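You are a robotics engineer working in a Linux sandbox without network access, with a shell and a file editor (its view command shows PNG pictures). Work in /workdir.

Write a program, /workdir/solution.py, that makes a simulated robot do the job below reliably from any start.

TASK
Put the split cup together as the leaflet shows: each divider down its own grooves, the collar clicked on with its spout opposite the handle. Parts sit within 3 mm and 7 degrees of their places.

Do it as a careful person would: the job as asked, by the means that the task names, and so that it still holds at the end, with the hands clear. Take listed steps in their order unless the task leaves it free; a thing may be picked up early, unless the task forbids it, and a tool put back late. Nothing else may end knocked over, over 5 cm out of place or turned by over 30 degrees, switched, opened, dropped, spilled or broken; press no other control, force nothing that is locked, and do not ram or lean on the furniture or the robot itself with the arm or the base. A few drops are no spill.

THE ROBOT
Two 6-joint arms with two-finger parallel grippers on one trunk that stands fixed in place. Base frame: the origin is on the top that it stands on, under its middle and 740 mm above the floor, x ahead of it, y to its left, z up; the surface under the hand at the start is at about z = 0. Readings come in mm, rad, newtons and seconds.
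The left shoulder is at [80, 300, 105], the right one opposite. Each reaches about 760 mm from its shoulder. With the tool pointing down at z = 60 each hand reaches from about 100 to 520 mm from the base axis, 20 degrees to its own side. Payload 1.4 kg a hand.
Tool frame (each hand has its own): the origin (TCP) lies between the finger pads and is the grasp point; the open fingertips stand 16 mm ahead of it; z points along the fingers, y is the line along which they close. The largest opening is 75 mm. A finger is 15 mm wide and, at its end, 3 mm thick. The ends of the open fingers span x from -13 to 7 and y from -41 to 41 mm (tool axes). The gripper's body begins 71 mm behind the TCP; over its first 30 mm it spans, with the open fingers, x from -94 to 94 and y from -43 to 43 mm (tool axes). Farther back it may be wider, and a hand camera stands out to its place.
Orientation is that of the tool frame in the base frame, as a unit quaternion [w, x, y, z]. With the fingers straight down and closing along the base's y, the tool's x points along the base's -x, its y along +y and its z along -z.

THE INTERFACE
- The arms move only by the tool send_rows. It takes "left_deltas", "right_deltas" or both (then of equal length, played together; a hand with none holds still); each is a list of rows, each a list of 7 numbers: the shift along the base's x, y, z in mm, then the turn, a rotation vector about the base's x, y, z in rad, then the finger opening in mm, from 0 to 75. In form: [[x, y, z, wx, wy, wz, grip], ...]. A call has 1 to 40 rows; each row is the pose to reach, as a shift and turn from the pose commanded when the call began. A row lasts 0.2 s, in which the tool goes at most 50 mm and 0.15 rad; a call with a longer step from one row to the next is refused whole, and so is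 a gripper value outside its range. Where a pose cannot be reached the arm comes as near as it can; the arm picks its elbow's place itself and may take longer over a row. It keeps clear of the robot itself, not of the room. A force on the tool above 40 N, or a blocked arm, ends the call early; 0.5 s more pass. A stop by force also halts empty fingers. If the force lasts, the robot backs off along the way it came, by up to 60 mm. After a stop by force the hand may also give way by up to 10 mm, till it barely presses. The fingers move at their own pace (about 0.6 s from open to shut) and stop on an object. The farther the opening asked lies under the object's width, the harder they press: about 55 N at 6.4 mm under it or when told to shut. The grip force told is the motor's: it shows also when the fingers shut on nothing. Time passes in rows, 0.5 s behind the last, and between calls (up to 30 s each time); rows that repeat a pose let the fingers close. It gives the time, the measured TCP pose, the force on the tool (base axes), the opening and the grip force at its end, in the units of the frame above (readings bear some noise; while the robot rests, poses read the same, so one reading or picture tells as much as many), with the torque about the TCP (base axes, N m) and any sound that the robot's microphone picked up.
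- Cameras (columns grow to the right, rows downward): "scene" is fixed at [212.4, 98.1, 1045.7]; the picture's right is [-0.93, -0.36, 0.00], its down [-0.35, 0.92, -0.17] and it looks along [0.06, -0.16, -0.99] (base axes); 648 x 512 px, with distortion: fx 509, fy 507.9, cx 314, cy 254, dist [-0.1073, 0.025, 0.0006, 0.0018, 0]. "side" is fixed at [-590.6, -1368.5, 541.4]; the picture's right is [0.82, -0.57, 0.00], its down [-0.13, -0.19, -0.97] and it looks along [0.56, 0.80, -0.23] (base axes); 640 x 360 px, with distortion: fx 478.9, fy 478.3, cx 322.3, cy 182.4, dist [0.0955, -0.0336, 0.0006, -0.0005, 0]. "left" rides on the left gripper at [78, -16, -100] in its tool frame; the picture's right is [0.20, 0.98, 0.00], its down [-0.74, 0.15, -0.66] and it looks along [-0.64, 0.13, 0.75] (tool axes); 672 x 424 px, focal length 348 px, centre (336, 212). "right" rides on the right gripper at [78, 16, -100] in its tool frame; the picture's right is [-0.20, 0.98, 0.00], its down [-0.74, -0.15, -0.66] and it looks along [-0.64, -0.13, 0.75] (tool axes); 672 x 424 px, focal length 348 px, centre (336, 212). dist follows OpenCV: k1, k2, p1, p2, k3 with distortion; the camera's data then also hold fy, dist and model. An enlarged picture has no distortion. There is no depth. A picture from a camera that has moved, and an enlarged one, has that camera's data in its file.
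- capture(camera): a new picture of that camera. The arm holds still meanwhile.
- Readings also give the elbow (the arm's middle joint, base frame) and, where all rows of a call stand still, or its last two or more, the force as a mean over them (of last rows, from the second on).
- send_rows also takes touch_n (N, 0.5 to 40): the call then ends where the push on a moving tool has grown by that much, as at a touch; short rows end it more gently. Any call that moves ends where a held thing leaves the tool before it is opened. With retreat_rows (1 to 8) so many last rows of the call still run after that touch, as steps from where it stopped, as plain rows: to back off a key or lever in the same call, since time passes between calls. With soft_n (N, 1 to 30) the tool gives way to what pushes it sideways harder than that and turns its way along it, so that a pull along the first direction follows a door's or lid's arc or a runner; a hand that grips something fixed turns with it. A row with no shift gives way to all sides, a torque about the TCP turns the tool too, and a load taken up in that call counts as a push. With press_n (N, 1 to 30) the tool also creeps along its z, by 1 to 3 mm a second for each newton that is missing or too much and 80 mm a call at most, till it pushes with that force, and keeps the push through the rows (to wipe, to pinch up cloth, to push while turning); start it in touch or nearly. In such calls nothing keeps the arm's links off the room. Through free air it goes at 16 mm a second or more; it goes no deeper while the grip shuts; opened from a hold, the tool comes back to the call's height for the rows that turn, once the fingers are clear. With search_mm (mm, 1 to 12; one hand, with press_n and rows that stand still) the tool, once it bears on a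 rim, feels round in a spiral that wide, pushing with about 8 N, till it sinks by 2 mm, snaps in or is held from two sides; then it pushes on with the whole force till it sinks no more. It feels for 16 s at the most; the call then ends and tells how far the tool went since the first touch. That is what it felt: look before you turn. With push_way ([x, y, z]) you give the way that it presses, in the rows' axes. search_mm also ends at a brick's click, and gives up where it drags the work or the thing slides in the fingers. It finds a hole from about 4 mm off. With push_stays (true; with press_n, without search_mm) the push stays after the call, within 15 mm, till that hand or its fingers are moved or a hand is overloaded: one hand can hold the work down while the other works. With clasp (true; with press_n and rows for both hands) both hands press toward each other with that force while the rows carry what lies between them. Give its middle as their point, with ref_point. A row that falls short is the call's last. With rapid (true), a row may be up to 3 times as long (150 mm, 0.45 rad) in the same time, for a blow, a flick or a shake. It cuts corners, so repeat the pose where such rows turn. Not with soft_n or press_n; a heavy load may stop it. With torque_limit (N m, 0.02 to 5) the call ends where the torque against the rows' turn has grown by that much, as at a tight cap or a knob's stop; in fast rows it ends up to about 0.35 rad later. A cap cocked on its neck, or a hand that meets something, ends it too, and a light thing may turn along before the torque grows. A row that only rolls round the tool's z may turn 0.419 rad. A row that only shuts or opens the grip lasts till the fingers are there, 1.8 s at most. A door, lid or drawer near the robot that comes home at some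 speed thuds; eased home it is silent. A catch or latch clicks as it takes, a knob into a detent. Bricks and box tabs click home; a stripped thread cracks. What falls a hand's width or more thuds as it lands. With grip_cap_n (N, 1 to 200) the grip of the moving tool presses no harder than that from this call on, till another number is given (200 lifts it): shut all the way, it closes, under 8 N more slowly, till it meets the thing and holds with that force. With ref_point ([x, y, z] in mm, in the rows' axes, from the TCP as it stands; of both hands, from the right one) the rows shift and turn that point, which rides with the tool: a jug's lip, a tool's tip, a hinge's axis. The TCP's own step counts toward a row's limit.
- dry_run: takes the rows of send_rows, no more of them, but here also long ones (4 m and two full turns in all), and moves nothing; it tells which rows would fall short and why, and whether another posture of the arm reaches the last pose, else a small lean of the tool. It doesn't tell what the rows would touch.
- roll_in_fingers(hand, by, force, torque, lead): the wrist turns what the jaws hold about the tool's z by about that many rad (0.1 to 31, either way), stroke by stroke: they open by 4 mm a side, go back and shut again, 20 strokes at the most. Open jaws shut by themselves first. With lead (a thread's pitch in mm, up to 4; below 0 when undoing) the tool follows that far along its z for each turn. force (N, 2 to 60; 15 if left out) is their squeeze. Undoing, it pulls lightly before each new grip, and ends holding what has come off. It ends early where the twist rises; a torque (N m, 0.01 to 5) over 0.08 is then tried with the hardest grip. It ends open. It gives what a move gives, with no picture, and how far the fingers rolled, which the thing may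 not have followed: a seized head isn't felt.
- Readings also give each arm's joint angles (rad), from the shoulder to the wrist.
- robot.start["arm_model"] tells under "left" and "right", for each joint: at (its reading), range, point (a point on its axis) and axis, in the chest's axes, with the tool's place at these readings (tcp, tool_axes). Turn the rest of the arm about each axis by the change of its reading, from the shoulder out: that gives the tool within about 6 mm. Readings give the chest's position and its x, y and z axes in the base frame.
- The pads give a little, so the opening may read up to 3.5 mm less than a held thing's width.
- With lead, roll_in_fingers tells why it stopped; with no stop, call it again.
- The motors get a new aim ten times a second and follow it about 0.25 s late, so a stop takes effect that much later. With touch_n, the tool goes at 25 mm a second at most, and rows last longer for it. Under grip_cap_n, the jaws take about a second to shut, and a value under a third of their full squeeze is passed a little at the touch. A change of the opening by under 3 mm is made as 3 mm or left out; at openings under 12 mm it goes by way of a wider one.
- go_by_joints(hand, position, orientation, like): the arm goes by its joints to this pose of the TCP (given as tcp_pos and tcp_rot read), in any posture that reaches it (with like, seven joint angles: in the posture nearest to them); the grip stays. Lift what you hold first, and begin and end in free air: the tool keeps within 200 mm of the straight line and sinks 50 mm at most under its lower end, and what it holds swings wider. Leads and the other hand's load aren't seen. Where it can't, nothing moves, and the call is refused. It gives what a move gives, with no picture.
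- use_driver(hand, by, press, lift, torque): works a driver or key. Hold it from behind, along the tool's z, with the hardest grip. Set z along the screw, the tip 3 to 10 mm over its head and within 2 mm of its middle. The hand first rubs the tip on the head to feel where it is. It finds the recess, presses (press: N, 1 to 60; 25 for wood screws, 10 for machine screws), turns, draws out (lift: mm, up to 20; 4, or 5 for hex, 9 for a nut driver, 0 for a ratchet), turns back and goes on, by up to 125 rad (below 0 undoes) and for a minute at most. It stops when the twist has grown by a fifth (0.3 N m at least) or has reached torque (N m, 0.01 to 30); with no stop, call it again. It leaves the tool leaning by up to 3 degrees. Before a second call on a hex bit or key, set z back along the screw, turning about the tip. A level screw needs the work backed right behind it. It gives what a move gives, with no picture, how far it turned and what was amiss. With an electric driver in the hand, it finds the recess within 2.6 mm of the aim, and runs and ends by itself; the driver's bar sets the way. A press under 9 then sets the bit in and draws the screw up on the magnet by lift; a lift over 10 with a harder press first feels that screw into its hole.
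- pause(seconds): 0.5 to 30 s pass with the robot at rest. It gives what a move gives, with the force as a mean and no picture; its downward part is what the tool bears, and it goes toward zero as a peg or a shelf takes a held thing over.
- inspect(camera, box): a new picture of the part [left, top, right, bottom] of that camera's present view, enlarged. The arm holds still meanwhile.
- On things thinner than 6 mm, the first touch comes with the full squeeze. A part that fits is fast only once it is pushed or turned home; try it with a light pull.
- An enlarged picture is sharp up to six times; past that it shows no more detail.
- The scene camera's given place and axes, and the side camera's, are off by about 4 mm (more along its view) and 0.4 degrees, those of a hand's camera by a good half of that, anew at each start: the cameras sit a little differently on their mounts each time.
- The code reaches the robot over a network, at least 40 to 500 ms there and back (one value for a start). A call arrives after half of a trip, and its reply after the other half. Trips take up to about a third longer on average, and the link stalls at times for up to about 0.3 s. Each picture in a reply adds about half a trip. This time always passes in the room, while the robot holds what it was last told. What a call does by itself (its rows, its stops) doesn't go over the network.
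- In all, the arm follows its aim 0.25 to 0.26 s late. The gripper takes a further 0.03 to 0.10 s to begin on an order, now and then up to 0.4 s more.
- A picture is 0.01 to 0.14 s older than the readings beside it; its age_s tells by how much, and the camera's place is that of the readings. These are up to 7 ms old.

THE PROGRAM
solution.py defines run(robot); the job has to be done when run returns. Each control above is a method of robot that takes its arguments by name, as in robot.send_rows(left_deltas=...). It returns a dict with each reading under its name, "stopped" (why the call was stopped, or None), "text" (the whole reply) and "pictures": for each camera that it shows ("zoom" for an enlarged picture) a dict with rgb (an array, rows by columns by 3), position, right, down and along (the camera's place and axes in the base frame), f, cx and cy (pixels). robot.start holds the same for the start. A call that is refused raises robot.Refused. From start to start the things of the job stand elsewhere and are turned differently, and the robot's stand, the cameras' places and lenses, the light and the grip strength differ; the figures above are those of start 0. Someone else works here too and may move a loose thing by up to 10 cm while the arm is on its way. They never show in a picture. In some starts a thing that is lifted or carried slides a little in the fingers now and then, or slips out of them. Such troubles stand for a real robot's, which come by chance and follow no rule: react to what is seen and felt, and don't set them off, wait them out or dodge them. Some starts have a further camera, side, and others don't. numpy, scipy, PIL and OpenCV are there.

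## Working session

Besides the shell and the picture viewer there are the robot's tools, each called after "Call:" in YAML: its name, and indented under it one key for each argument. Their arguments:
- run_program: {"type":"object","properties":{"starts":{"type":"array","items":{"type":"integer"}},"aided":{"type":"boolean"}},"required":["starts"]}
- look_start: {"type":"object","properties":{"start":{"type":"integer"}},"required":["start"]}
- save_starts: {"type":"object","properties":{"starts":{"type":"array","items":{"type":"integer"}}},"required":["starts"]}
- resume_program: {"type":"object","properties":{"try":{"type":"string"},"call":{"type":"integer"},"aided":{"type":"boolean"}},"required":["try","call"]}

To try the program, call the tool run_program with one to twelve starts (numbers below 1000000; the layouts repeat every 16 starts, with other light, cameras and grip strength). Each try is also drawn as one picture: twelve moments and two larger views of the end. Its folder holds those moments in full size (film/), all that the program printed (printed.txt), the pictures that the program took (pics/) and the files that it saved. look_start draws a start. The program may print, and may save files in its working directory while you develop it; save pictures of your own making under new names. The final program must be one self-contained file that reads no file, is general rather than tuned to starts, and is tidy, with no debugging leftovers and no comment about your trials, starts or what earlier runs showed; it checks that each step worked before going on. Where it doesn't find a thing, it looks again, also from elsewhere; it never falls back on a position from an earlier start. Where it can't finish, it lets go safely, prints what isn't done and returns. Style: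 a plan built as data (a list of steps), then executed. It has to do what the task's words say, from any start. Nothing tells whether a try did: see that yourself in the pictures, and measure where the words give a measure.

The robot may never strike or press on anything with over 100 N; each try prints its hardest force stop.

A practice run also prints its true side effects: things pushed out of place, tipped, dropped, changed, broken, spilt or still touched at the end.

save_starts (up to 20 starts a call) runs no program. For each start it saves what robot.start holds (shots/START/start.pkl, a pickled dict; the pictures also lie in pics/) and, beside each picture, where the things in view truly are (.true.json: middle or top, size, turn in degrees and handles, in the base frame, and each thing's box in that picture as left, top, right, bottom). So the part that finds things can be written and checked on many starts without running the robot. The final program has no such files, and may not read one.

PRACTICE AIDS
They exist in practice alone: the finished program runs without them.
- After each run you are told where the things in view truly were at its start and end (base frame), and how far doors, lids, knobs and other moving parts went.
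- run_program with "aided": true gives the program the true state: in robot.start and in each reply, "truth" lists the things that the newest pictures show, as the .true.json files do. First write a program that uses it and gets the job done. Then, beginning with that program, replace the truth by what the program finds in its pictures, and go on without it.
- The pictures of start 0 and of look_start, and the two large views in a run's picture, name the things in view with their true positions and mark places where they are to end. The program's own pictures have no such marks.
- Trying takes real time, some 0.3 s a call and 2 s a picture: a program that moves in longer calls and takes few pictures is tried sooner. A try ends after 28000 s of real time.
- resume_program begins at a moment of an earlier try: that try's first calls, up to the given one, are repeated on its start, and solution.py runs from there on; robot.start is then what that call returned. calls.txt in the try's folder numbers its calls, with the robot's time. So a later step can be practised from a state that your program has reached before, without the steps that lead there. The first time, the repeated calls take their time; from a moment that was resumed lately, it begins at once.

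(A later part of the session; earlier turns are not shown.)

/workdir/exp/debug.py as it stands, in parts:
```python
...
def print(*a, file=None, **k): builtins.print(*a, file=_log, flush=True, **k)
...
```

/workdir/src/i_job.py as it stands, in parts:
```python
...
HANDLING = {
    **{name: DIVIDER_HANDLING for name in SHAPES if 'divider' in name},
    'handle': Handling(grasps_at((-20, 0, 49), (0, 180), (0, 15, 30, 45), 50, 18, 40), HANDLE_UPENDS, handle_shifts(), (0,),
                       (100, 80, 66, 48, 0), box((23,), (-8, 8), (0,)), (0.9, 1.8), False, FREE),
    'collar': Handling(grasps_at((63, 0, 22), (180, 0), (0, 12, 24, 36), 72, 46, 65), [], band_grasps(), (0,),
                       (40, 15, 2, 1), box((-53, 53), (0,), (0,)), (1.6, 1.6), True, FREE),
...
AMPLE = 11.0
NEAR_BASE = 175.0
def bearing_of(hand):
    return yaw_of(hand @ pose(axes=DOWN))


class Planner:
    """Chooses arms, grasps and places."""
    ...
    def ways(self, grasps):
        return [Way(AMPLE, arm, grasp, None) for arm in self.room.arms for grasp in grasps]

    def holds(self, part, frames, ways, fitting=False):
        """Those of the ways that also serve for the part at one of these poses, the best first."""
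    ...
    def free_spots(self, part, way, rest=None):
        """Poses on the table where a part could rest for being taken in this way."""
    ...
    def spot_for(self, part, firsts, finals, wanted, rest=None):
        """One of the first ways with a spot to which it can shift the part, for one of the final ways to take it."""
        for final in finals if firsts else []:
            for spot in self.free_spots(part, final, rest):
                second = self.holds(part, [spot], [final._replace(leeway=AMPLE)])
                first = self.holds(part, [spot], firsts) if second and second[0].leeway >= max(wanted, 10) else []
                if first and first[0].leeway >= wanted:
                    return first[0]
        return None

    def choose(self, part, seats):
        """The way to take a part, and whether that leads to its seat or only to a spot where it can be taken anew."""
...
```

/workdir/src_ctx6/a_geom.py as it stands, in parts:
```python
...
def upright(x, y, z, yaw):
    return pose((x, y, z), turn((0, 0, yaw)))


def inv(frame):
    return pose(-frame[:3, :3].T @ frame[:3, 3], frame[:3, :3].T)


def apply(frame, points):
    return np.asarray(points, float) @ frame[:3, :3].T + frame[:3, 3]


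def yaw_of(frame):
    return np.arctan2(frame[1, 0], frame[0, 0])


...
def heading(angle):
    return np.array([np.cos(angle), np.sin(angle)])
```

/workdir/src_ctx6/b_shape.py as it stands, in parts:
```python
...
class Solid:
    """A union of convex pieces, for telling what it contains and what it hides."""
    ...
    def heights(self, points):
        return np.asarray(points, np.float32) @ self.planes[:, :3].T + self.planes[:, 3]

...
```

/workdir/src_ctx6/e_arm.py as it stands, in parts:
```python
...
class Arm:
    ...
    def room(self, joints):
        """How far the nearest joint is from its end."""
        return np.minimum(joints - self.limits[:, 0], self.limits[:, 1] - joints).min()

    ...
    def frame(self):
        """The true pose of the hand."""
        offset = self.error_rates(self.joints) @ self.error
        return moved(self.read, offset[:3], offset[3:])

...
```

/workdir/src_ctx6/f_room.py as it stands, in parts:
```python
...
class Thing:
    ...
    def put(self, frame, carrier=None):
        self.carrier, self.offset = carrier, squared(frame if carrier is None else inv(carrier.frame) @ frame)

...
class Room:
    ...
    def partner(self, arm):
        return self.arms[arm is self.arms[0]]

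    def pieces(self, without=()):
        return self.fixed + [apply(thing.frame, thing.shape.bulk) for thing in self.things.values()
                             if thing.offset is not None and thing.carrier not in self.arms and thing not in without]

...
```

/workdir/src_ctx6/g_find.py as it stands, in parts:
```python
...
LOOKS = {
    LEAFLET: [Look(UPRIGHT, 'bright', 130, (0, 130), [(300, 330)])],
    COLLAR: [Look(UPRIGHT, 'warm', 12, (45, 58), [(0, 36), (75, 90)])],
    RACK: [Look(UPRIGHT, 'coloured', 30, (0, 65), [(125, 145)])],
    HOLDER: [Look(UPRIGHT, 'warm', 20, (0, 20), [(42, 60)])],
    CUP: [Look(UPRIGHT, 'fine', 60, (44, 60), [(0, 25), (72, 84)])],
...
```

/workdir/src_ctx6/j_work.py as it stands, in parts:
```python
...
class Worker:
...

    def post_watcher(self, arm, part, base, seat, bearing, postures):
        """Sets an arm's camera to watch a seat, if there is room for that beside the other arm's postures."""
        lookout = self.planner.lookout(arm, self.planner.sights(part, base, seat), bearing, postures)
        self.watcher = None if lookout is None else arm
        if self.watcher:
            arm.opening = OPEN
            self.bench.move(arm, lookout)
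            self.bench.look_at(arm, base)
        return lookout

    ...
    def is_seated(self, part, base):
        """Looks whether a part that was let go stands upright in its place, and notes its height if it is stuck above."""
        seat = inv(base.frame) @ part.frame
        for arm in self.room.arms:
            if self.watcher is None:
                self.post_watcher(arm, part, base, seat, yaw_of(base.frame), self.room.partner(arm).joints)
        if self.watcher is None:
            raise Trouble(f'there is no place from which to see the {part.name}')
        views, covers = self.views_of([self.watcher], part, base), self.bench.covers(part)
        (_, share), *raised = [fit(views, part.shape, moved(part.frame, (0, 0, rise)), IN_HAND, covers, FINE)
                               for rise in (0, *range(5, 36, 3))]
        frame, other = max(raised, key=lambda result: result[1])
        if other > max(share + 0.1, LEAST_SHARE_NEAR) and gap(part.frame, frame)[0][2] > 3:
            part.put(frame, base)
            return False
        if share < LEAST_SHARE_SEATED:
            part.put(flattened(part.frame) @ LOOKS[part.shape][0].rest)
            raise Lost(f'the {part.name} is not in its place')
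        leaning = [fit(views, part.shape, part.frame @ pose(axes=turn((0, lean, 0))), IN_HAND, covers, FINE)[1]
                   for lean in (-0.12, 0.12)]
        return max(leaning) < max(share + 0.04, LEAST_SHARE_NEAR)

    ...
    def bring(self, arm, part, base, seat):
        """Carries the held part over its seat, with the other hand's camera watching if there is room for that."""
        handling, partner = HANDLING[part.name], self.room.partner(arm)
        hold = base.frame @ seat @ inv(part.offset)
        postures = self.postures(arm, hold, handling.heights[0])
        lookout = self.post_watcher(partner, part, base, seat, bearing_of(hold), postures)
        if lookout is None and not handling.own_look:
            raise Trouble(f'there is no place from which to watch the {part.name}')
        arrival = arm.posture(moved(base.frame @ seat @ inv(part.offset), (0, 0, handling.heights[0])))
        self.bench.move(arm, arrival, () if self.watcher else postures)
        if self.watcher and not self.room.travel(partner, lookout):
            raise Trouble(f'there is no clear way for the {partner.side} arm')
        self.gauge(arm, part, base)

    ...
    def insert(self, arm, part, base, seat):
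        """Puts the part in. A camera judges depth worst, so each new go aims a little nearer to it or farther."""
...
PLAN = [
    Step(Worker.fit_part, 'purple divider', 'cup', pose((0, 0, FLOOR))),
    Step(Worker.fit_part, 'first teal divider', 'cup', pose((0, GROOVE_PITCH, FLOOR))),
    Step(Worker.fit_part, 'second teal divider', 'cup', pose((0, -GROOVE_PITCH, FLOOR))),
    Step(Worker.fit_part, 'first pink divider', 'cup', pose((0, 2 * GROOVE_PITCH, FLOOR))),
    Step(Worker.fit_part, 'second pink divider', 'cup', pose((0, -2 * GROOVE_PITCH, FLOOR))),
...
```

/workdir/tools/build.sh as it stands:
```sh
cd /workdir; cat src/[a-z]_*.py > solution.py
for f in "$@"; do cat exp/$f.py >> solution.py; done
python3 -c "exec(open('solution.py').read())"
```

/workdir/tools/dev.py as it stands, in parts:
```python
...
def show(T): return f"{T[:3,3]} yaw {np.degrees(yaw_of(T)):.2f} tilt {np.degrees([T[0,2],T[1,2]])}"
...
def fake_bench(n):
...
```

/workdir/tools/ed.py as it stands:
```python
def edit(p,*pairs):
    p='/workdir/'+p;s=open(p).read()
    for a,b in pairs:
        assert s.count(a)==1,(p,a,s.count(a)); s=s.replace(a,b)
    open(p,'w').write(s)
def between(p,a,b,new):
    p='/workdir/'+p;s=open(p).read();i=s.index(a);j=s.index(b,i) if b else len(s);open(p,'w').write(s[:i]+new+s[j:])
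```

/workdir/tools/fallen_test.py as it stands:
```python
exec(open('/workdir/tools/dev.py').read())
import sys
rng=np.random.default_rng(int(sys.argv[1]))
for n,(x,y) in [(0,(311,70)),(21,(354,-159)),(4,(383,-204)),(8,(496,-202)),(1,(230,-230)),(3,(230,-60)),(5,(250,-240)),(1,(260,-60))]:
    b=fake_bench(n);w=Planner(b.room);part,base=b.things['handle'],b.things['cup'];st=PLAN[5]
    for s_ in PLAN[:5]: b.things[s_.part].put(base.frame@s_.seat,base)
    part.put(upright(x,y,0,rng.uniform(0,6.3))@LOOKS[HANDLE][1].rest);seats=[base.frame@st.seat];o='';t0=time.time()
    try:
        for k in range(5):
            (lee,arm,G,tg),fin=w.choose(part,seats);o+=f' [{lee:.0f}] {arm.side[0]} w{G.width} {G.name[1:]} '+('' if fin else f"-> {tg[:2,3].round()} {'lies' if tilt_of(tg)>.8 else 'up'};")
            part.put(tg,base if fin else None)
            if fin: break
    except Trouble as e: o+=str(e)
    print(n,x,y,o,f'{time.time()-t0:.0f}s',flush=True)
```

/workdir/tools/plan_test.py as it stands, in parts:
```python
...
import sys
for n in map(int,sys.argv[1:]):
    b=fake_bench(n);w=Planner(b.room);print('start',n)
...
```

```bash
cd /workdir && python3 - <<'E'
import sys; sys.path.insert(0,'tools')
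from ed import *
edit('src/j_work.py',
("""    def post_watcher(self, arm, part, base, seat, bearing, postures):
        \"\"\"Sets an arm's camera to watch a seat, if there is room for that beside the other arm's postures.\"\"\"
""","""    def post_watcher(self, arm, part, base, seat, postures):
        \"\"\"Sets an arm's camera to watch a seat, if there is room for that beside the other arm's postures.\"\"\"
        bearing = bearing_of(base.frame @ seat @ HANDLING[part.name].grasps[0].frame)
"""),
("self.post_watcher(arm, part, base, seat, yaw_of(base.frame), self.room.partner(arm).joints)","self.post_watcher(arm, part, base, seat, self.room.partner(arm).joints)"),
("""        hold = base.frame @ seat @ inv(part.offset)
        postures = self.postures(arm, hold, handling.heights[0])
        lookout = self.post_watcher(partner, part, base, seat, bearing_of(hold), postures)
""","""        postures = self.postures(arm, base.frame @ seat @ inv(part.offset), handling.heights[0])
        lookout = self.post_watcher(partner, part, base, seat, postures)
"""))
edit('src/i_job.py',
("""\"\"\"How well the arm's camera, in each posture, shows these points, while the other hand points along the bearing.\"\"\"""",
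 """\"\"\"How well the arm's camera, in each posture, shows these points, of a part that lies along the bearing.\"\"\""""))
E
awk 'length>120{print FILENAME": "FNR": "length}' src/*.py
(python3 tools/plan_test.py 0 1 2 3 4 5 6 7 > /tmp/p1.txt 2>&1 &); python3 tools/plan_test.py 8 9 10 11 12 13 14 15 > /tmp/p2.txt 2>&1; sleep 15; cat /tmp/p1.txt /tmp/p2.txt | cut -c1-170
```

```text
src/b_shape.py: 78: 121
src/b_shape.py: 91: 123
src/c_view.py: 88: 122
src/d_parts.py: 42: 122
src/d_parts.py: 51: 123
src/d_parts.py: 68: 123
src/d_parts.py: 79: 136
src/e_arm.py: 169: 125
src/e_arm.py: 200: 124
src/e_arm.py: 208: 121
src/f_room.py: 99: 121
src/h_bench.py: 5: 124
src/h_bench.py: 101: 127
src/h_bench.py: 104: 123
src/h_bench.py: 131: 121
src/h_bench.py: 165: 124
src/i_job.py: 16: 127
src/i_job.py: 27: 125
src/i_job.py: 29: 124
src/i_job.py: 30: 134
src/i_job.py: 36: 122
src/i_job.py: 45: 133
src/i_job.py: 52: 124
src/i_job.py: 185: 125
src/i_job.py: 208: 123
src/i_job.py: 212: 141
src/i_job.py: 216: 128
src/j_work.py: 12: 122
src/j_work.py: 29: 121
src/j_work.py: 107: 122
src/j_work.py: 136: 122
src/j_work.py: 225: 121
start 8
   handle  [11] w18 right p0 b180 [210.  40.] -60 ; [11] w18 left p15 b0  eye [ 144. -216.  287.] d339 az135 m105 stay 2.8s
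   collar  [11] w46 right p12 b0 [ 410. -300.] -120 ; [11] w46 right p12 b180  eye [124.  59. 281.] d322 az-122 m113  9.0s
start 9
   handle  [11] w18 right p0 b0 [210.  40.] -30 ; [11] w18 left p15 b0  eye [ 143. -217.  287.] d340 az135 m105 stay 4.4s
   collar  [11] w46 right p0 b180 [ 410. -300.] -180 ; [11] w46 right p12 b180  eye [124.  59. 281.] d322 az-122 m112  7.3s
start 10
   handle  [11] w18 left p30 b0  eye [ 121. -216.  286.] d353 az132 m106 stay 1.2s
   collar  [11] w46 right p12 b180  eye [124.  59. 281.] d322 az-122 m113  1.4s
start 11
   handle  [11] w18 right p0 b180 [ 214. -123.] -70 ; [11] w18 left p30 b0  eye [  29. -202.  272.] d357 az59 m105 stay 2.9s
   collar  [11] w46 right p36 b0  eye [364. 127. 237.] d333 az-45 m104  1.1s
start 12
   handle  [11] w18 right p0 b180 [210.  40.] -60 ; [11] w18 left p15 b0  eye [ 136. -151.  284.] d310 az122 m113  2.3s
   collar  [11] w46 right p0 b0 [ 410. -300.] -120 ; [11] w46 right p12 b180  eye [124.  59. 281.] d322 az-122 m112  7.9s
start 13
   handle  [11] w18 right p15 b180 [210.  40.] -60 ; [11] w18 left p15 b0  eye [ 143. -217.  287.] d340 az135 m105 stay 2.4s
   collar  [11] w46 right p12 b180  eye [107.  40. 292.] d333 az-116 m110  1.1s
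start 14
   handle  [11] w18 right p0 b180 [210.  40.] -60 ; [11] w18 left p15 b0  eye [  96. -205.  287.] d363 az127 m106 stay 2.3s
   collar  [11] w46 right p0 b0 [ 410. -300.] -120 ; [11] w46 right p12 b180  eye [107.  40. 292.] d334 az-116 m110  7.4s
start 15
   handle  [11] w18 right p0 b180 [210.  40.] -60 ; [11] w18 left p15 b0  eye [ 107. -209.  298.] d364 az129 m106 stay 2.7s
   collar  [11] w46 right p12 b180  eye [124.  59. 281.] d322 az-122 m113  1.3s
```

```bash
cd /workdir && sleep 20; cat /tmp/p1.txt | cut -c1-170; ps aux | grep python | head
```

```text
agent     7149  0.0  0.0   7696  3236 ?        S    06:22   0:00 timeout 550 python3 /tmp/h.py 1
agent     7205  0.0  0.0   4320  2632 ?        S    06:29   0:00 grep python
```

```bash
cd /workdir && kill 7149 7152; sleep 30; cat /tmp/p1.txt | cut -c1-170; strings /tmp/h1.txt
```

```text
start 0
   purple divider  [11] w3 left p45 b0  eye [ 171. -231.  278.] d298 az135 m110  2.0s
   first teal divider  [11] w3 left p45 b0  eye [ 171. -231.  278.] d301 az134 m110 stay 1.8s
   second teal divider  [11] w3 left p45 b0  eye [ 171. -231.  278.] d292 az136 m105 stay 1.9s
   first pink divider  [11] w3 left p45 b0  eye [ 171. -231.  278.] d308 az133 m110 stay 1.7s
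   second pink divider  [11] w3 left p45 b0  eye [  87. -170.  292.] d323 az115 m110  1.6s
   handle  [11] w18 right p15 b180 [210.  40.] -60 ; [11] w18 left p15 b0  eye [ 140. -156.  278.] d305 az124 m113  3.2s
   collar  [11] w46 right p12 b180  eye [124.  59. 281.] d322 az-122 m112  1.5s
   press ['r11 p20 [-14.  24.]', 'r11 p20 [-24.  14.]', 'l11 p30 [25.  0.]', 'r11 p20 [-28.   0.]', 'l11 p30 [ 0. 25.]', 'r11 p20 [-24. -14.]'] 0.6s
   comb  [11] w5 right p12 b90  eye [124.  59. 281.] d316 az-37 m102 stay 1.8s
start 1
   purple divider  [11] w3 left p52 b0  eye [  71. -221.  296.] d351 az58 m109  1.5s
   first teal divider  [11] w3 left p52 b0  eye [  71. -221.  296.] d357 az58 m105 stay 1.5s
   second teal divider  [11] w3 left p52 b0  eye [  71. -221.  296.] d345 az56 m96 stay 1.8s
   first pink divider  [11] w3 left p45 b0  eye [  71. -221.  296.] d362 az59 m106 stay 1.7s
   second pink divider  [11] w3 left p52 b0  eye [  42. -237.  228.] d333 az58 m106  1.5s
   handle  [11] w18 right p0 b180 [ 214. -123.] -70 ; [11] w18 left p30 b0  eye [  58. -203.  297.] d348 az60 m110  3.6s
   collar  [10] w13 right p38 b-145 [ 342. -403.] 70 ; [11] w46 right p12 b0  eye [365. 105. 314.] d358 az-46 m104  4.0s
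   press ['r11 p20 [ 0. 28.]', 'r11 p20 [-14.  24.]', 'r11 p20 [28.  0.]', 'r11 p20 [-24.  14.]', 'r6 p12 [-30.   0.]'] 0.7s
   comb  [11] w5 right p12 b-90  eye [365. 105. 314.] d355 az-132 m106 stay 1.4s
start 2
   handle  [9] w18 right p15 b0 [253.  70.] -20 ; [11] w18 left p15 b0  eye [ 140. -151.  276.] d302 az123 m112  3.5s
   collar  [5] w46 right p0 b180  eye [116.  74. 285.] d336 az-123 m110  71.5s
start 3
   handle  [11] w18 right p0 b0 [253.  70.] -50 ; [11] w18 left p15 b0  eye [ 152. -151.  272.] d292 az125 m113  2.7s
   collar  [11] w46 right p12 b180  eye [124.  59. 281.] d322 az-122 m113  0.9s
start 4
   handle  [9] w18 right p45 b180 [163.  18.] -70 ; [11] w18 left p15 b0  eye [ 140. -150.  276.] d302 az123 m112  1.6s
   collar  [11] w46 right p12 b180  eye [130.  57. 309.] d336 az-122 m110  0.9s
start 5
   handle  [11] w18 right p15 b0 [210.  40.] -30 ; [11] w18 left p15 b0  eye [ 140. -151.  276.] d302 az123 m112  2.5s
   collar  [11] w46 right p12 b180  eye [124.  59. 281.] d322 az-121 m113  1.0s
start 6
   handle  [11] w18 right p15 b0 [ 214. -123.] -40 ; [11] w18 left p30 b0  eye [  28. -247.  255.] d361 az66 m101 stay 3.0s
   collar  [9] w46 right p0 b180  eye [353. 117. 286.] d350 az137 m105  0.8s
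   comb  [11] w5 right p12 b-90  eye [353. 117. 286.] d352 az-130 m105 stay 1.1s
start 7
   handle  [11] w18 left p45 b0  eye [ 153. -135.  278.] d289 az121 m114  0.9s
   collar  [11] w46 right p24 b0 [ 410. -300.] -90 ; [11] w46 right p12 b180  eye [109.  68. 297.] d346 az-121 m111  4.5sbash: strings: command not found
```

```bash
cd /workdir && cat > /tmp/t.py <<'E'
exec(open('/workdir/tools/dev.py').read())
b=fake_bench(2);w=Planner(b.room)
for n in ('collar','handle','leaflet','cup','holder'): print(n,show(b.things[n].frame))
base=b.things['cup']
for s_ in PLAN[:6]: b.things[s_.part].put(base.frame@s_.seat,base)
part=b.things['collar'];H=HANDLING['collar'];seats=[base.frame@PLAN[6].seat]
f=lambda L:[(round(x.leeway,1),x.arm.side[0],x.grasp.name[1:]) for x in L]
here=w.holds(part,[part.frame],w.ways(H.grasps));print('here',f(here))
print('direct',f(w.holds(part,seats,here,True)))
fin=w.holds(part,seats,w.ways(H.grasps),True);print('finals',f(fin))
sp=w.holds(part,[part.frame],w.ways(H.spare));print('spare',f(sp))
for x in fin[:3]:
    S=list(w.free_spots(part,x));print(len(S),sorted({tuple(s[:2,3].round()) for s in S}))
E
python3 /tmp/t.py; grep -h "CHOOSE collar" runs/*_start{18,34,66}/log.txt runs/*_start{18,34,66}/printed.txt 2>/dev/null
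```

```text
collar [ 394.36 -379.14    0.  ] yaw 54.00 tilt [0. 0.]
handle [ 453. -101.    0.] yaw 11.00 tilt [0. 0.]
leaflet [610. -64.   0.] yaw -90.00 tilt [0. 0.]
cup [338.  -59.5   0. ] yaw -90.00 tilt [0. 0.]
holder [ 278. -350.    0.] yaw 0.00 tilt [0. 0.]
here [(11.0, 'r', (0, 0)), (11.0, 'r', (0, 12)), (11.0, 'r', (0, 24)), (11.0, 'r', (0, 36)), (np.float64(5.1), 'r', (180, 0))]
direct [(np.float64(5.1), 'r', (180, 0)), (np.float64(4.8), 'r', (0, 0))]
finals [(11.0, 'l', (0, 36)), (11.0, 'r', (180, 12)), (11.0, 'r', (180, 24)), (11.0, 'r', (180, 36)), (np.float64(5.6), 'r', (180, 0)), (np.float64(4.8), 'r', (0, 0))]
spare [(11.0, 'r', (-30, 0)), (11.0, 'r', (-30, 20)), (11.0, 'r', (-30, 38)), (11.0, 'r', (30, 0)), (11.0, 'r', (-150, 0)), (11.0, 'r', (30, 20)), (11.0, 'r', (-150, 20)), (11.0, 'r', (-150, 38)), (11.0, 'r', (180, 0)), (11.0, 'r', (0, 0)), (11.0, 'r', (0, 20)), (11.0, 'r', (0, 38)), (11.0, 'r', (0, 0)), (11.0, 'r', (-180, 0)), (11.0, 'r', (0, 20)), (11.0, 'r', (0, 38)), (11.0, 'r', (215, 0)), (11.0, 'r', (35, 0)), (11.0, 'r', (215, 20)), (11.0, 'r', (35, 20)), (11.0, 'r', (215, 38)), (11.0, 'r', (-35, 0)), (11.0, 'r', (-35, 20)), (11.0, 'r', (-35, 38))]
56 [(np.float64(277.0), np.float64(425.0)), (np.float64(295.0), np.float64(385.0)), (np.float64(342.0), np.float64(402.0)), (np.float64(356.0), np.float64(352.0)), (np.float64(389.0), np.float64(420.0)), (np.float64(405.0), np.float64(361.0)), (np.float64(454.0), np.float64(369.0)), (np.float64(503.0), np.float64(378.0))]
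0 []
0 []
#231 t=847 CHOOSE collar: right lee 11 w 46 pitch 0 bearing 0 final False to [ 188.4 -146.8    0. ] y-70.0 t[0. 0.]
#242 t=892 CHOOSE collar: right lee 11 w 46 pitch 0 bearing 0 final False to [ 159.8 -126.8    0. ] y-60.0 t[0. 0.]
#261 t=952 CHOOSE collar: left lee 11 w 46 pitch 36 bearing 0 final True to [333.1 -56.   86.2] y-89.7 t[0. 0.]
#269 t=684 CHOOSE collar: right lee 11 w 46 pitch 0 bearing 0 final False to [ 138.  -143.1    0. ] y-50.0 t[0. 0.]
#282 t=712 CHOOSE collar: left lee 11 w 46 pitch 36 bearing 0 final True to [332.7 -55.6  86.2] y-90.8 t[-0. -0.]
#300 t=762 CHOOSE collar: left lee 11 w 46 pitch 36 bearing 0 final True to [332.2 -55.3  86.2] y-90.3 t[-0.  0.]
```

```bash
cd /workdir && python3 - <<'E'
import sys; sys.path.insert(0,'tools')
from ed import *
between('src/i_job.py',"        size = np.linalg.norm(apply(rest, part.shape.bulk)","    def spot_for","""        points = np.vstack([part.shape.middle, part.shape.points[::len(part.shape.points) // 100]])
        swings, bearings = np.radians((0, 30, -30, 60, -60, 90, -90)), np.radians(sorted(range(-90, 91, 10), key=abs))
        for swing, distance, bearing in itertools.product(swings, (300, 250, 350, 400, 450), bearings):
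            x, y = way.arm.base + distance * heading(bearing)
            if x > 130 and abs(y) < 430 and np.linalg.norm((x, y) - self.room.partner(way.arm).base) > NEAR_BASE + 20:
                spot = upright(x, y, 0, bearing + swing - bearing_of(rest @ way.grasp.frame)) @ rest
                if solid.distance(apply(spot, points)).min() > 32:
                    yield spot

""")
E
sed -i 's/for n in map(int,sys.argv\[1:\]):/for n in map(int,sys.argv[1:]):/' tools/plan_test.py
cat > /tmp/pt2.py <<'E'
exec(open('/workdir/tools/dev.py').read())
import sys
for n in map(int,sys.argv[1:]):
    b=fake_bench(n);w=Planner(b.room);base=b.things['cup'];o=f'{n}:'
    for s_ in PLAN[:5]: b.things[s_.part].put(base.frame@s_.seat,base)
    for st in PLAN[5:7]:
        part=b.things[st.part];t0=time.time();seats=[base.frame@st.seat];o+=f' | {st.part} {part.frame[:2,3].round()}'
        try:
            for k in range(3):
                (lee,arm,G,tg),fin=w.choose(part,seats);o+=f" [{lee:.0f}] w{G.width} {arm.side[0]}{G.name[1:]} "+('' if fin else f"{tg[:2,3].round()} {np.degrees(yaw_of(tg)):.0f};")
                part.put(tg,base if fin else None)
                if fin: break
        except Trouble as e: o+=str(e);part.put(seats[0],base)
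        o+=f'{time.time()-t0:.0f}s'
    print(o,flush=True)
E
cp /tmp/pt2.py tools/plan_test2.py
python3 /tmp/pt2.py 0 1 2 3 4 5 6 7 > /tmp/p1.txt 2>&1 & python3 /tmp/pt2.py 8 9 10 11 12 13 14 15 > /tmp/p2.txt 2>&1; wait; cat /tmp/p1.txt /tmp/p2.txt
```

```text
0: | handle [ 428. -196.] [11] w18 r(180, 15) [210.  40.] -60; [11] w18 l(0, 15) 1s | collar [ 531. -338.] [11] w46 r(180, 12) 0s
1: | handle [ 266. -409.] [11] w18 r(180, 0) [349. -45.] -20; [11] w18 l(0, 30) 2s | collar [ 663. -354.] [10] w13 r(215, 38) [ 342. -403.] 70; [11] w46 r(0, 12) 2s
2: | handle [ 453. -101.] [9] w18 r(0, 15) [253.  70.] -20; [11] w18 l(0, 15) 2s | collar [ 394. -379.] [11] w46 r(0, 0) [146.  65.] -40; [11] w46 l(0, 36) 2s
3: | handle [ 469. -151.] [11] w18 r(180, 0) [210.  40.] -60; [11] w18 l(0, 15) 1s | collar [ 410. -340.] [11] w46 r(180, 12) 0s
4: | handle [ 317. -167.] [9] w18 r(180, 45) [163.  18.] -70; [11] w18 l(0, 15) 1s | collar [ 464. -369.] [11] w46 r(180, 12) 0s
5: | handle [ 278. -160.] [11] w18 r(0, 15) [253.  70.] -20; [11] w18 l(0, 15) 2s | collar [ 388. -276.] [11] w46 r(180, 12) 0s
6: | handle [ 525. -185.] [11] w18 r(0, 15) [349. -45.] -20; [11] w18 l(0, 30) 3s | collar [ 230. -438.] [9] w46 r(180, 0) 0s
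7: | handle [ 303. -215.] [11] w18 l(0, 45) 0s | collar [ 502. -357.] [11] w46 r(0, 24) [146.  65.] -10; [11] w46 l(0, 36) 3s
8: | handle [ 199. -410.] [11] w18 r(180, 0) [210.  40.] -60; [11] w18 l(0, 15) 1s | collar [ 461. -323.] [11] w46 r(0, 12) [146.  65.] -40; [11] w46 l(0, 36) 2s
9: | handle [ 204. -393.] [11] w18 r(0, 0) [253.  70.] -20; [11] w18 l(0, 15) 2s | collar [ 417. -236.] [11] w46 r(180, 0) [163.  18.] -70; [11] w46 l(0, 36) 1s
10: | handle [486.  24.] [11] w18 l(0, 30) 0s | collar [ 544. -355.] [11] w46 r(180, 12) 0s
11: | handle [ 225. -162.] [11] w18 r(180, 0) [349. -45.] -20; [11] w18 l(0, 30) 2s | collar [ 548. -271.] [11] w46 r(0, 36) 0s
12: | handle [ 346. -219.] [11] w18 r(180, 0) [210.  40.] -60; [11] w18 l(0, 15) 1s | collar [ 425. -391.] [11] w46 r(0, 0) [145.  65.] -40; [11] w46 l(0, 36) 2s
13: | handle [ 472. -161.] [11] w18 r(180, 15) [210.  40.] -60; [11] w18 l(0, 15) 1s | collar [ 453. -350.] [11] w46 r(180, 12) 0s
14: | handle [ 172. -258.] [11] w18 r(180, 0) [210.  40.] -60; [11] w18 l(0, 15) 1s | collar [ 446. -365.] [11] w46 r(0, 0) [146.  65.] -40; [11] w46 l(0, 36) 2s
15: | handle [ 204. -375.] [11] w18 r(180, 0) [210.  40.] -60; [11] w18 l(0, 15) 1s | collar [ 369. -228.] [11] w46 r(180, 12) 0s
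```

```bash
cd /workdir && python3 - <<'E'
import sys; sys.path.insert(0,'tools')
from ed import *
edit('src/i_job.py',(".min() > 32:",".min() > 40:"),
("        for final in finals if firsts else []:\n","        for final in sorted(finals, key=lambda way: way.arm is not firsts[0].arm) if firsts else []:\n"))
E
python3 /tmp/pt2.py 0 1 2 3 4 5 6 7 > /tmp/p1.txt 2>&1 & python3 /tmp/pt2.py 8 9 10 11 12 13 14 15 > /tmp/p2.txt 2>&1; wait; cat /tmp/p1.txt /tmp/p2.txt
```

```text
0: | handle [ 428. -196.] [11] w18 r(180, 15) [210.  40.] -60; [11] w18 l(0, 15) 1s | collar [ 531. -338.] [11] w46 r(180, 12) 0s
1: | handle [ 266. -409.] [11] w18 r(180, 0) [ 214. -123.] -130; [11] w18 l(0, 30) 5s | collar [ 663. -354.] [10] w13 r(215, 38) [ 342. -403.] 70; [11] w46 r(0, 12) 2s
2: | handle [ 453. -101.] [9] w18 r(0, 15) [210.  40.] -30; [11] w18 l(0, 15) 2s | collar [ 394. -379.] [11] w46 r(0, 0) [185. -84.] -60; [11] w46 l(0, 36) 2s
3: | handle [ 469. -151.] [11] w18 r(180, 0) [210.  40.] -60; [11] w18 l(0, 15) 1s | collar [ 410. -340.] [11] w46 r(180, 12) 0s
4: | handle [ 317. -167.] [9] w18 r(180, 45) [163.  18.] -70; [11] w18 l(0, 15) 1s | collar [ 464. -369.] [11] w46 r(180, 12) 0s
5: | handle [ 278. -160.] [11] w18 r(0, 15) [210.  40.] -30; [11] w18 l(0, 15) 2s | collar [ 388. -276.] [11] w46 r(180, 12) 0s
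6: | handle [ 525. -185.] [11] w18 r(0, 45) [306. 257.] 50; [11] w18 l(0, 30) 3s | collar [ 230. -438.] [9] w46 r(180, 0) 0s
7: | handle [ 303. -215.] [11] w18 l(0, 45) 0s | collar [ 502. -357.] [11] w46 r(0, 24) [ 410. -300.] -90; [11] w46 r(180, 12) 2s
8: | handle [ 199. -410.] [11] w18 r(180, 0) [210.  40.] -60; [11] w18 l(0, 15) 1s | collar [ 461. -323.] [11] w46 r(0, 12) [185. -84.] -60; [11] w46 l(0, 36) 2s
9: | handle [ 204. -393.] [11] w18 r(0, 0) [210.  40.] -30; [11] w18 l(0, 15) 2s | collar [ 417. -236.] [11] w46 r(180, 0) [163. -18.] -110; [11] w46 l(0, 36) 1s
10: | handle [486.  24.] [11] w18 l(0, 30) 0s | collar [ 544. -355.] [11] w46 r(180, 12) 0s
11: | handle [ 225. -162.] [11] w18 r(180, 0) [ 214. -123.] -130; [11] w18 l(0, 30) 5s | collar [ 548. -271.] [11] w46 r(0, 36) 0s
12: | handle [ 346. -219.] [11] w18 r(180, 0) [210.  40.] -60; [11] w18 l(0, 15) 1s | collar [ 425. -391.] [11] w46 r(0, 0) [185. -83.] -60; [11] w46 l(0, 36) 2s
13: | handle [ 472. -161.] [11] w18 r(180, 15) [210.  40.] -60; [11] w18 l(0, 15) 1s | collar [ 453. -350.] [11] w46 r(180, 12) 0s
14: | handle [ 172. -258.] [11] w18 r(180, 0) [210.  40.] -60; [11] w18 l(0, 15) 1s | collar [ 446. -365.] [11] w46 r(0, 0) [185. -83.] -60; [11] w46 l(0, 36) 2s
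15: | handle [ 204. -375.] [11] w18 r(180, 0) [210.  40.] -60; [11] w18 l(0, 15) 1s | collar [ 369. -228.] [11] w46 r(180, 12) 0s
```

```bash
cd /workdir && python3 - <<'E'
import sys; sys.path.insert(0,'tools')
from ed import *
between('src/i_job.py',"    def free_spots","    def choose","""    def free_spots(self, part, way, margin=20, rest=None):
        \"\"\"Poses on the table where a part could rest for being taken in this way.\"\"\"
        solid, rest = Solid(self.room.pieces([part])), LOOKS[part.shape][0].rest if rest is None else rest
        size = np.linalg.norm(apply(rest, part.shape.bulk)[:, :2], axis=1).max()
        swings, bearings = np.radians((0, 30, -30, 60, -60, 90, -90)), np.radians(sorted(range(-90, 91, 10), key=abs))
        for swing, distance, bearing in itertools.product(swings, (300, 250, 350, 400, 450), bearings):
            x, y = way.arm.base + distance * heading(bearing)
            if (x > 130 and abs(y) < 430 and np.linalg.norm((x, y) - self.room.partner(way.arm).base) > NEAR_BASE + 20
                    and solid.distance([(x, y, 15), (x, y, 60)]).min() > size + margin):
                yield upright(x, y, 0, bearing + swing - bearing_of(rest @ way.grasp.frame)) @ rest

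    def spot_for(self, part, firsts, finals, wanted, rest=None):
        \"\"\"One of the first ways with a spot to which it can shift the part, for one of the final ways to take it.\"\"\"
        for margin, final in itertools.product((20, 10), finals if firsts else []):
            for spot in self.free_spots(part, final, margin, rest):
                second = self.holds(part, [spot], [final._replace(leeway=AMPLE)])
                first = self.holds(part, [spot], firsts) if second and second[0].leeway >= max(wanted, 10) else []
                if first and first[0].leeway >= wanted:
                    return first[0]
        return None

""")
E
python3 /tmp/pt2.py 0 1 2 3 4 5 6 7 > /tmp/p1.txt 2>&1 & python3 /tmp/pt2.py 8 9 10 11 12 13 14 15 > /tmp/p2.txt 2>&1; wait; cat /tmp/p1.txt /tmp/p2.txt
```

```text
0: | handle [ 428. -196.] [11] w18 r(180, 15) [210.  40.] -60; [11] w18 l(0, 15) 1s | collar [ 531. -338.] [11] w46 r(180, 12) 0s
1: | handle [ 266. -409.] [11] w18 r(180, 0) [ 214. -123.] -70; [11] w18 l(0, 30) 2s | collar [ 663. -354.] [10] w13 r(215, 38) [ 342. -403.] 70; [11] w46 r(0, 12) 2s
2: | handle [ 453. -101.] [9] w18 r(0, 15) [253.  70.] -20; [11] w18 l(0, 15) 2s | collar [ 394. -379.] [11] w46 r(0, 0) [146.  65.] -40; [11] w46 l(0, 36) 6s
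3: | handle [ 469. -151.] [11] w18 r(0, 0) [253.  70.] -50; [11] w18 l(0, 15) 1s | collar [ 410. -340.] [11] w46 r(180, 12) 0s
4: | handle [ 317. -167.] [9] w18 r(180, 45) [163.  18.] -70; [11] w18 l(0, 15) 1s | collar [ 464. -369.] [11] w46 r(180, 12) 0s
5: | handle [ 278. -160.] [11] w18 r(0, 15) [210.  40.] -30; [11] w18 l(0, 15) 2s | collar [ 388. -276.] [11] w46 r(180, 12) 0s
6: | handle [ 525. -185.] [11] w18 r(0, 15) [ 214. -123.] -40; [11] w18 l(0, 30) 3s | collar [ 230. -438.] [9] w46 r(180, 0) 0s
7: | handle [ 303. -215.] [11] w18 l(0, 45) 0s | collar [ 502. -357.] [11] w46 r(0, 24) [ 410. -300.] -90; [11] w46 r(180, 12) 4s
8: | handle [ 199. -410.] [11] w18 r(180, 0) [210.  40.] -60; [11] w18 l(0, 15) 1s | collar [ 461. -323.] [11] w46 r(0, 12) [ 410. -300.] -120; [11] w46 r(180, 12) 5s
9: | handle [ 204. -393.] [11] w18 r(0, 0) [210.  40.] -30; [11] w18 l(0, 15) 2s | collar [ 417. -236.] [11] w46 r(180, 0) [ 410. -300.] -180; [11] w46 r(180, 12) 4s
10: | handle [486.  24.] [11] w18 l(0, 30) 0s | collar [ 544. -355.] [11] w46 r(180, 12) 0s
11: | handle [ 225. -162.] [11] w18 r(180, 0) [ 214. -123.] -70; [11] w18 l(0, 30) 2s | collar [ 548. -271.] [11] w46 r(0, 36) 0s
12: | handle [ 346. -219.] [11] w18 r(180, 0) [210.  40.] -60; [11] w18 l(0, 15) 1s | collar [ 425. -391.] [11] w46 r(0, 0) [ 410. -300.] -120; [11] w46 r(180, 12) 5s
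13: | handle [ 472. -161.] [11] w18 r(180, 15) [210.  40.] -60; [11] w18 l(0, 15) 1s | collar [ 453. -350.] [11] w46 r(180, 12) 0s
14: | handle [ 172. -258.] [11] w18 r(180, 0) [210.  40.] -60; [11] w18 l(0, 15) 1s | collar [ 446. -365.] [11] w46 r(0, 0) [ 410. -300.] -120; [11] w46 r(180, 12) 5s
15: | handle [ 204. -375.] [11] w18 r(180, 0) [210.  40.] -60; [11] w18 l(0, 15) 1s | collar [ 369. -228.] [11] w46 r(180, 12) 0s
```

```bash
cd /workdir && sh tools/build.sh debug
```

```text
(no output)
```

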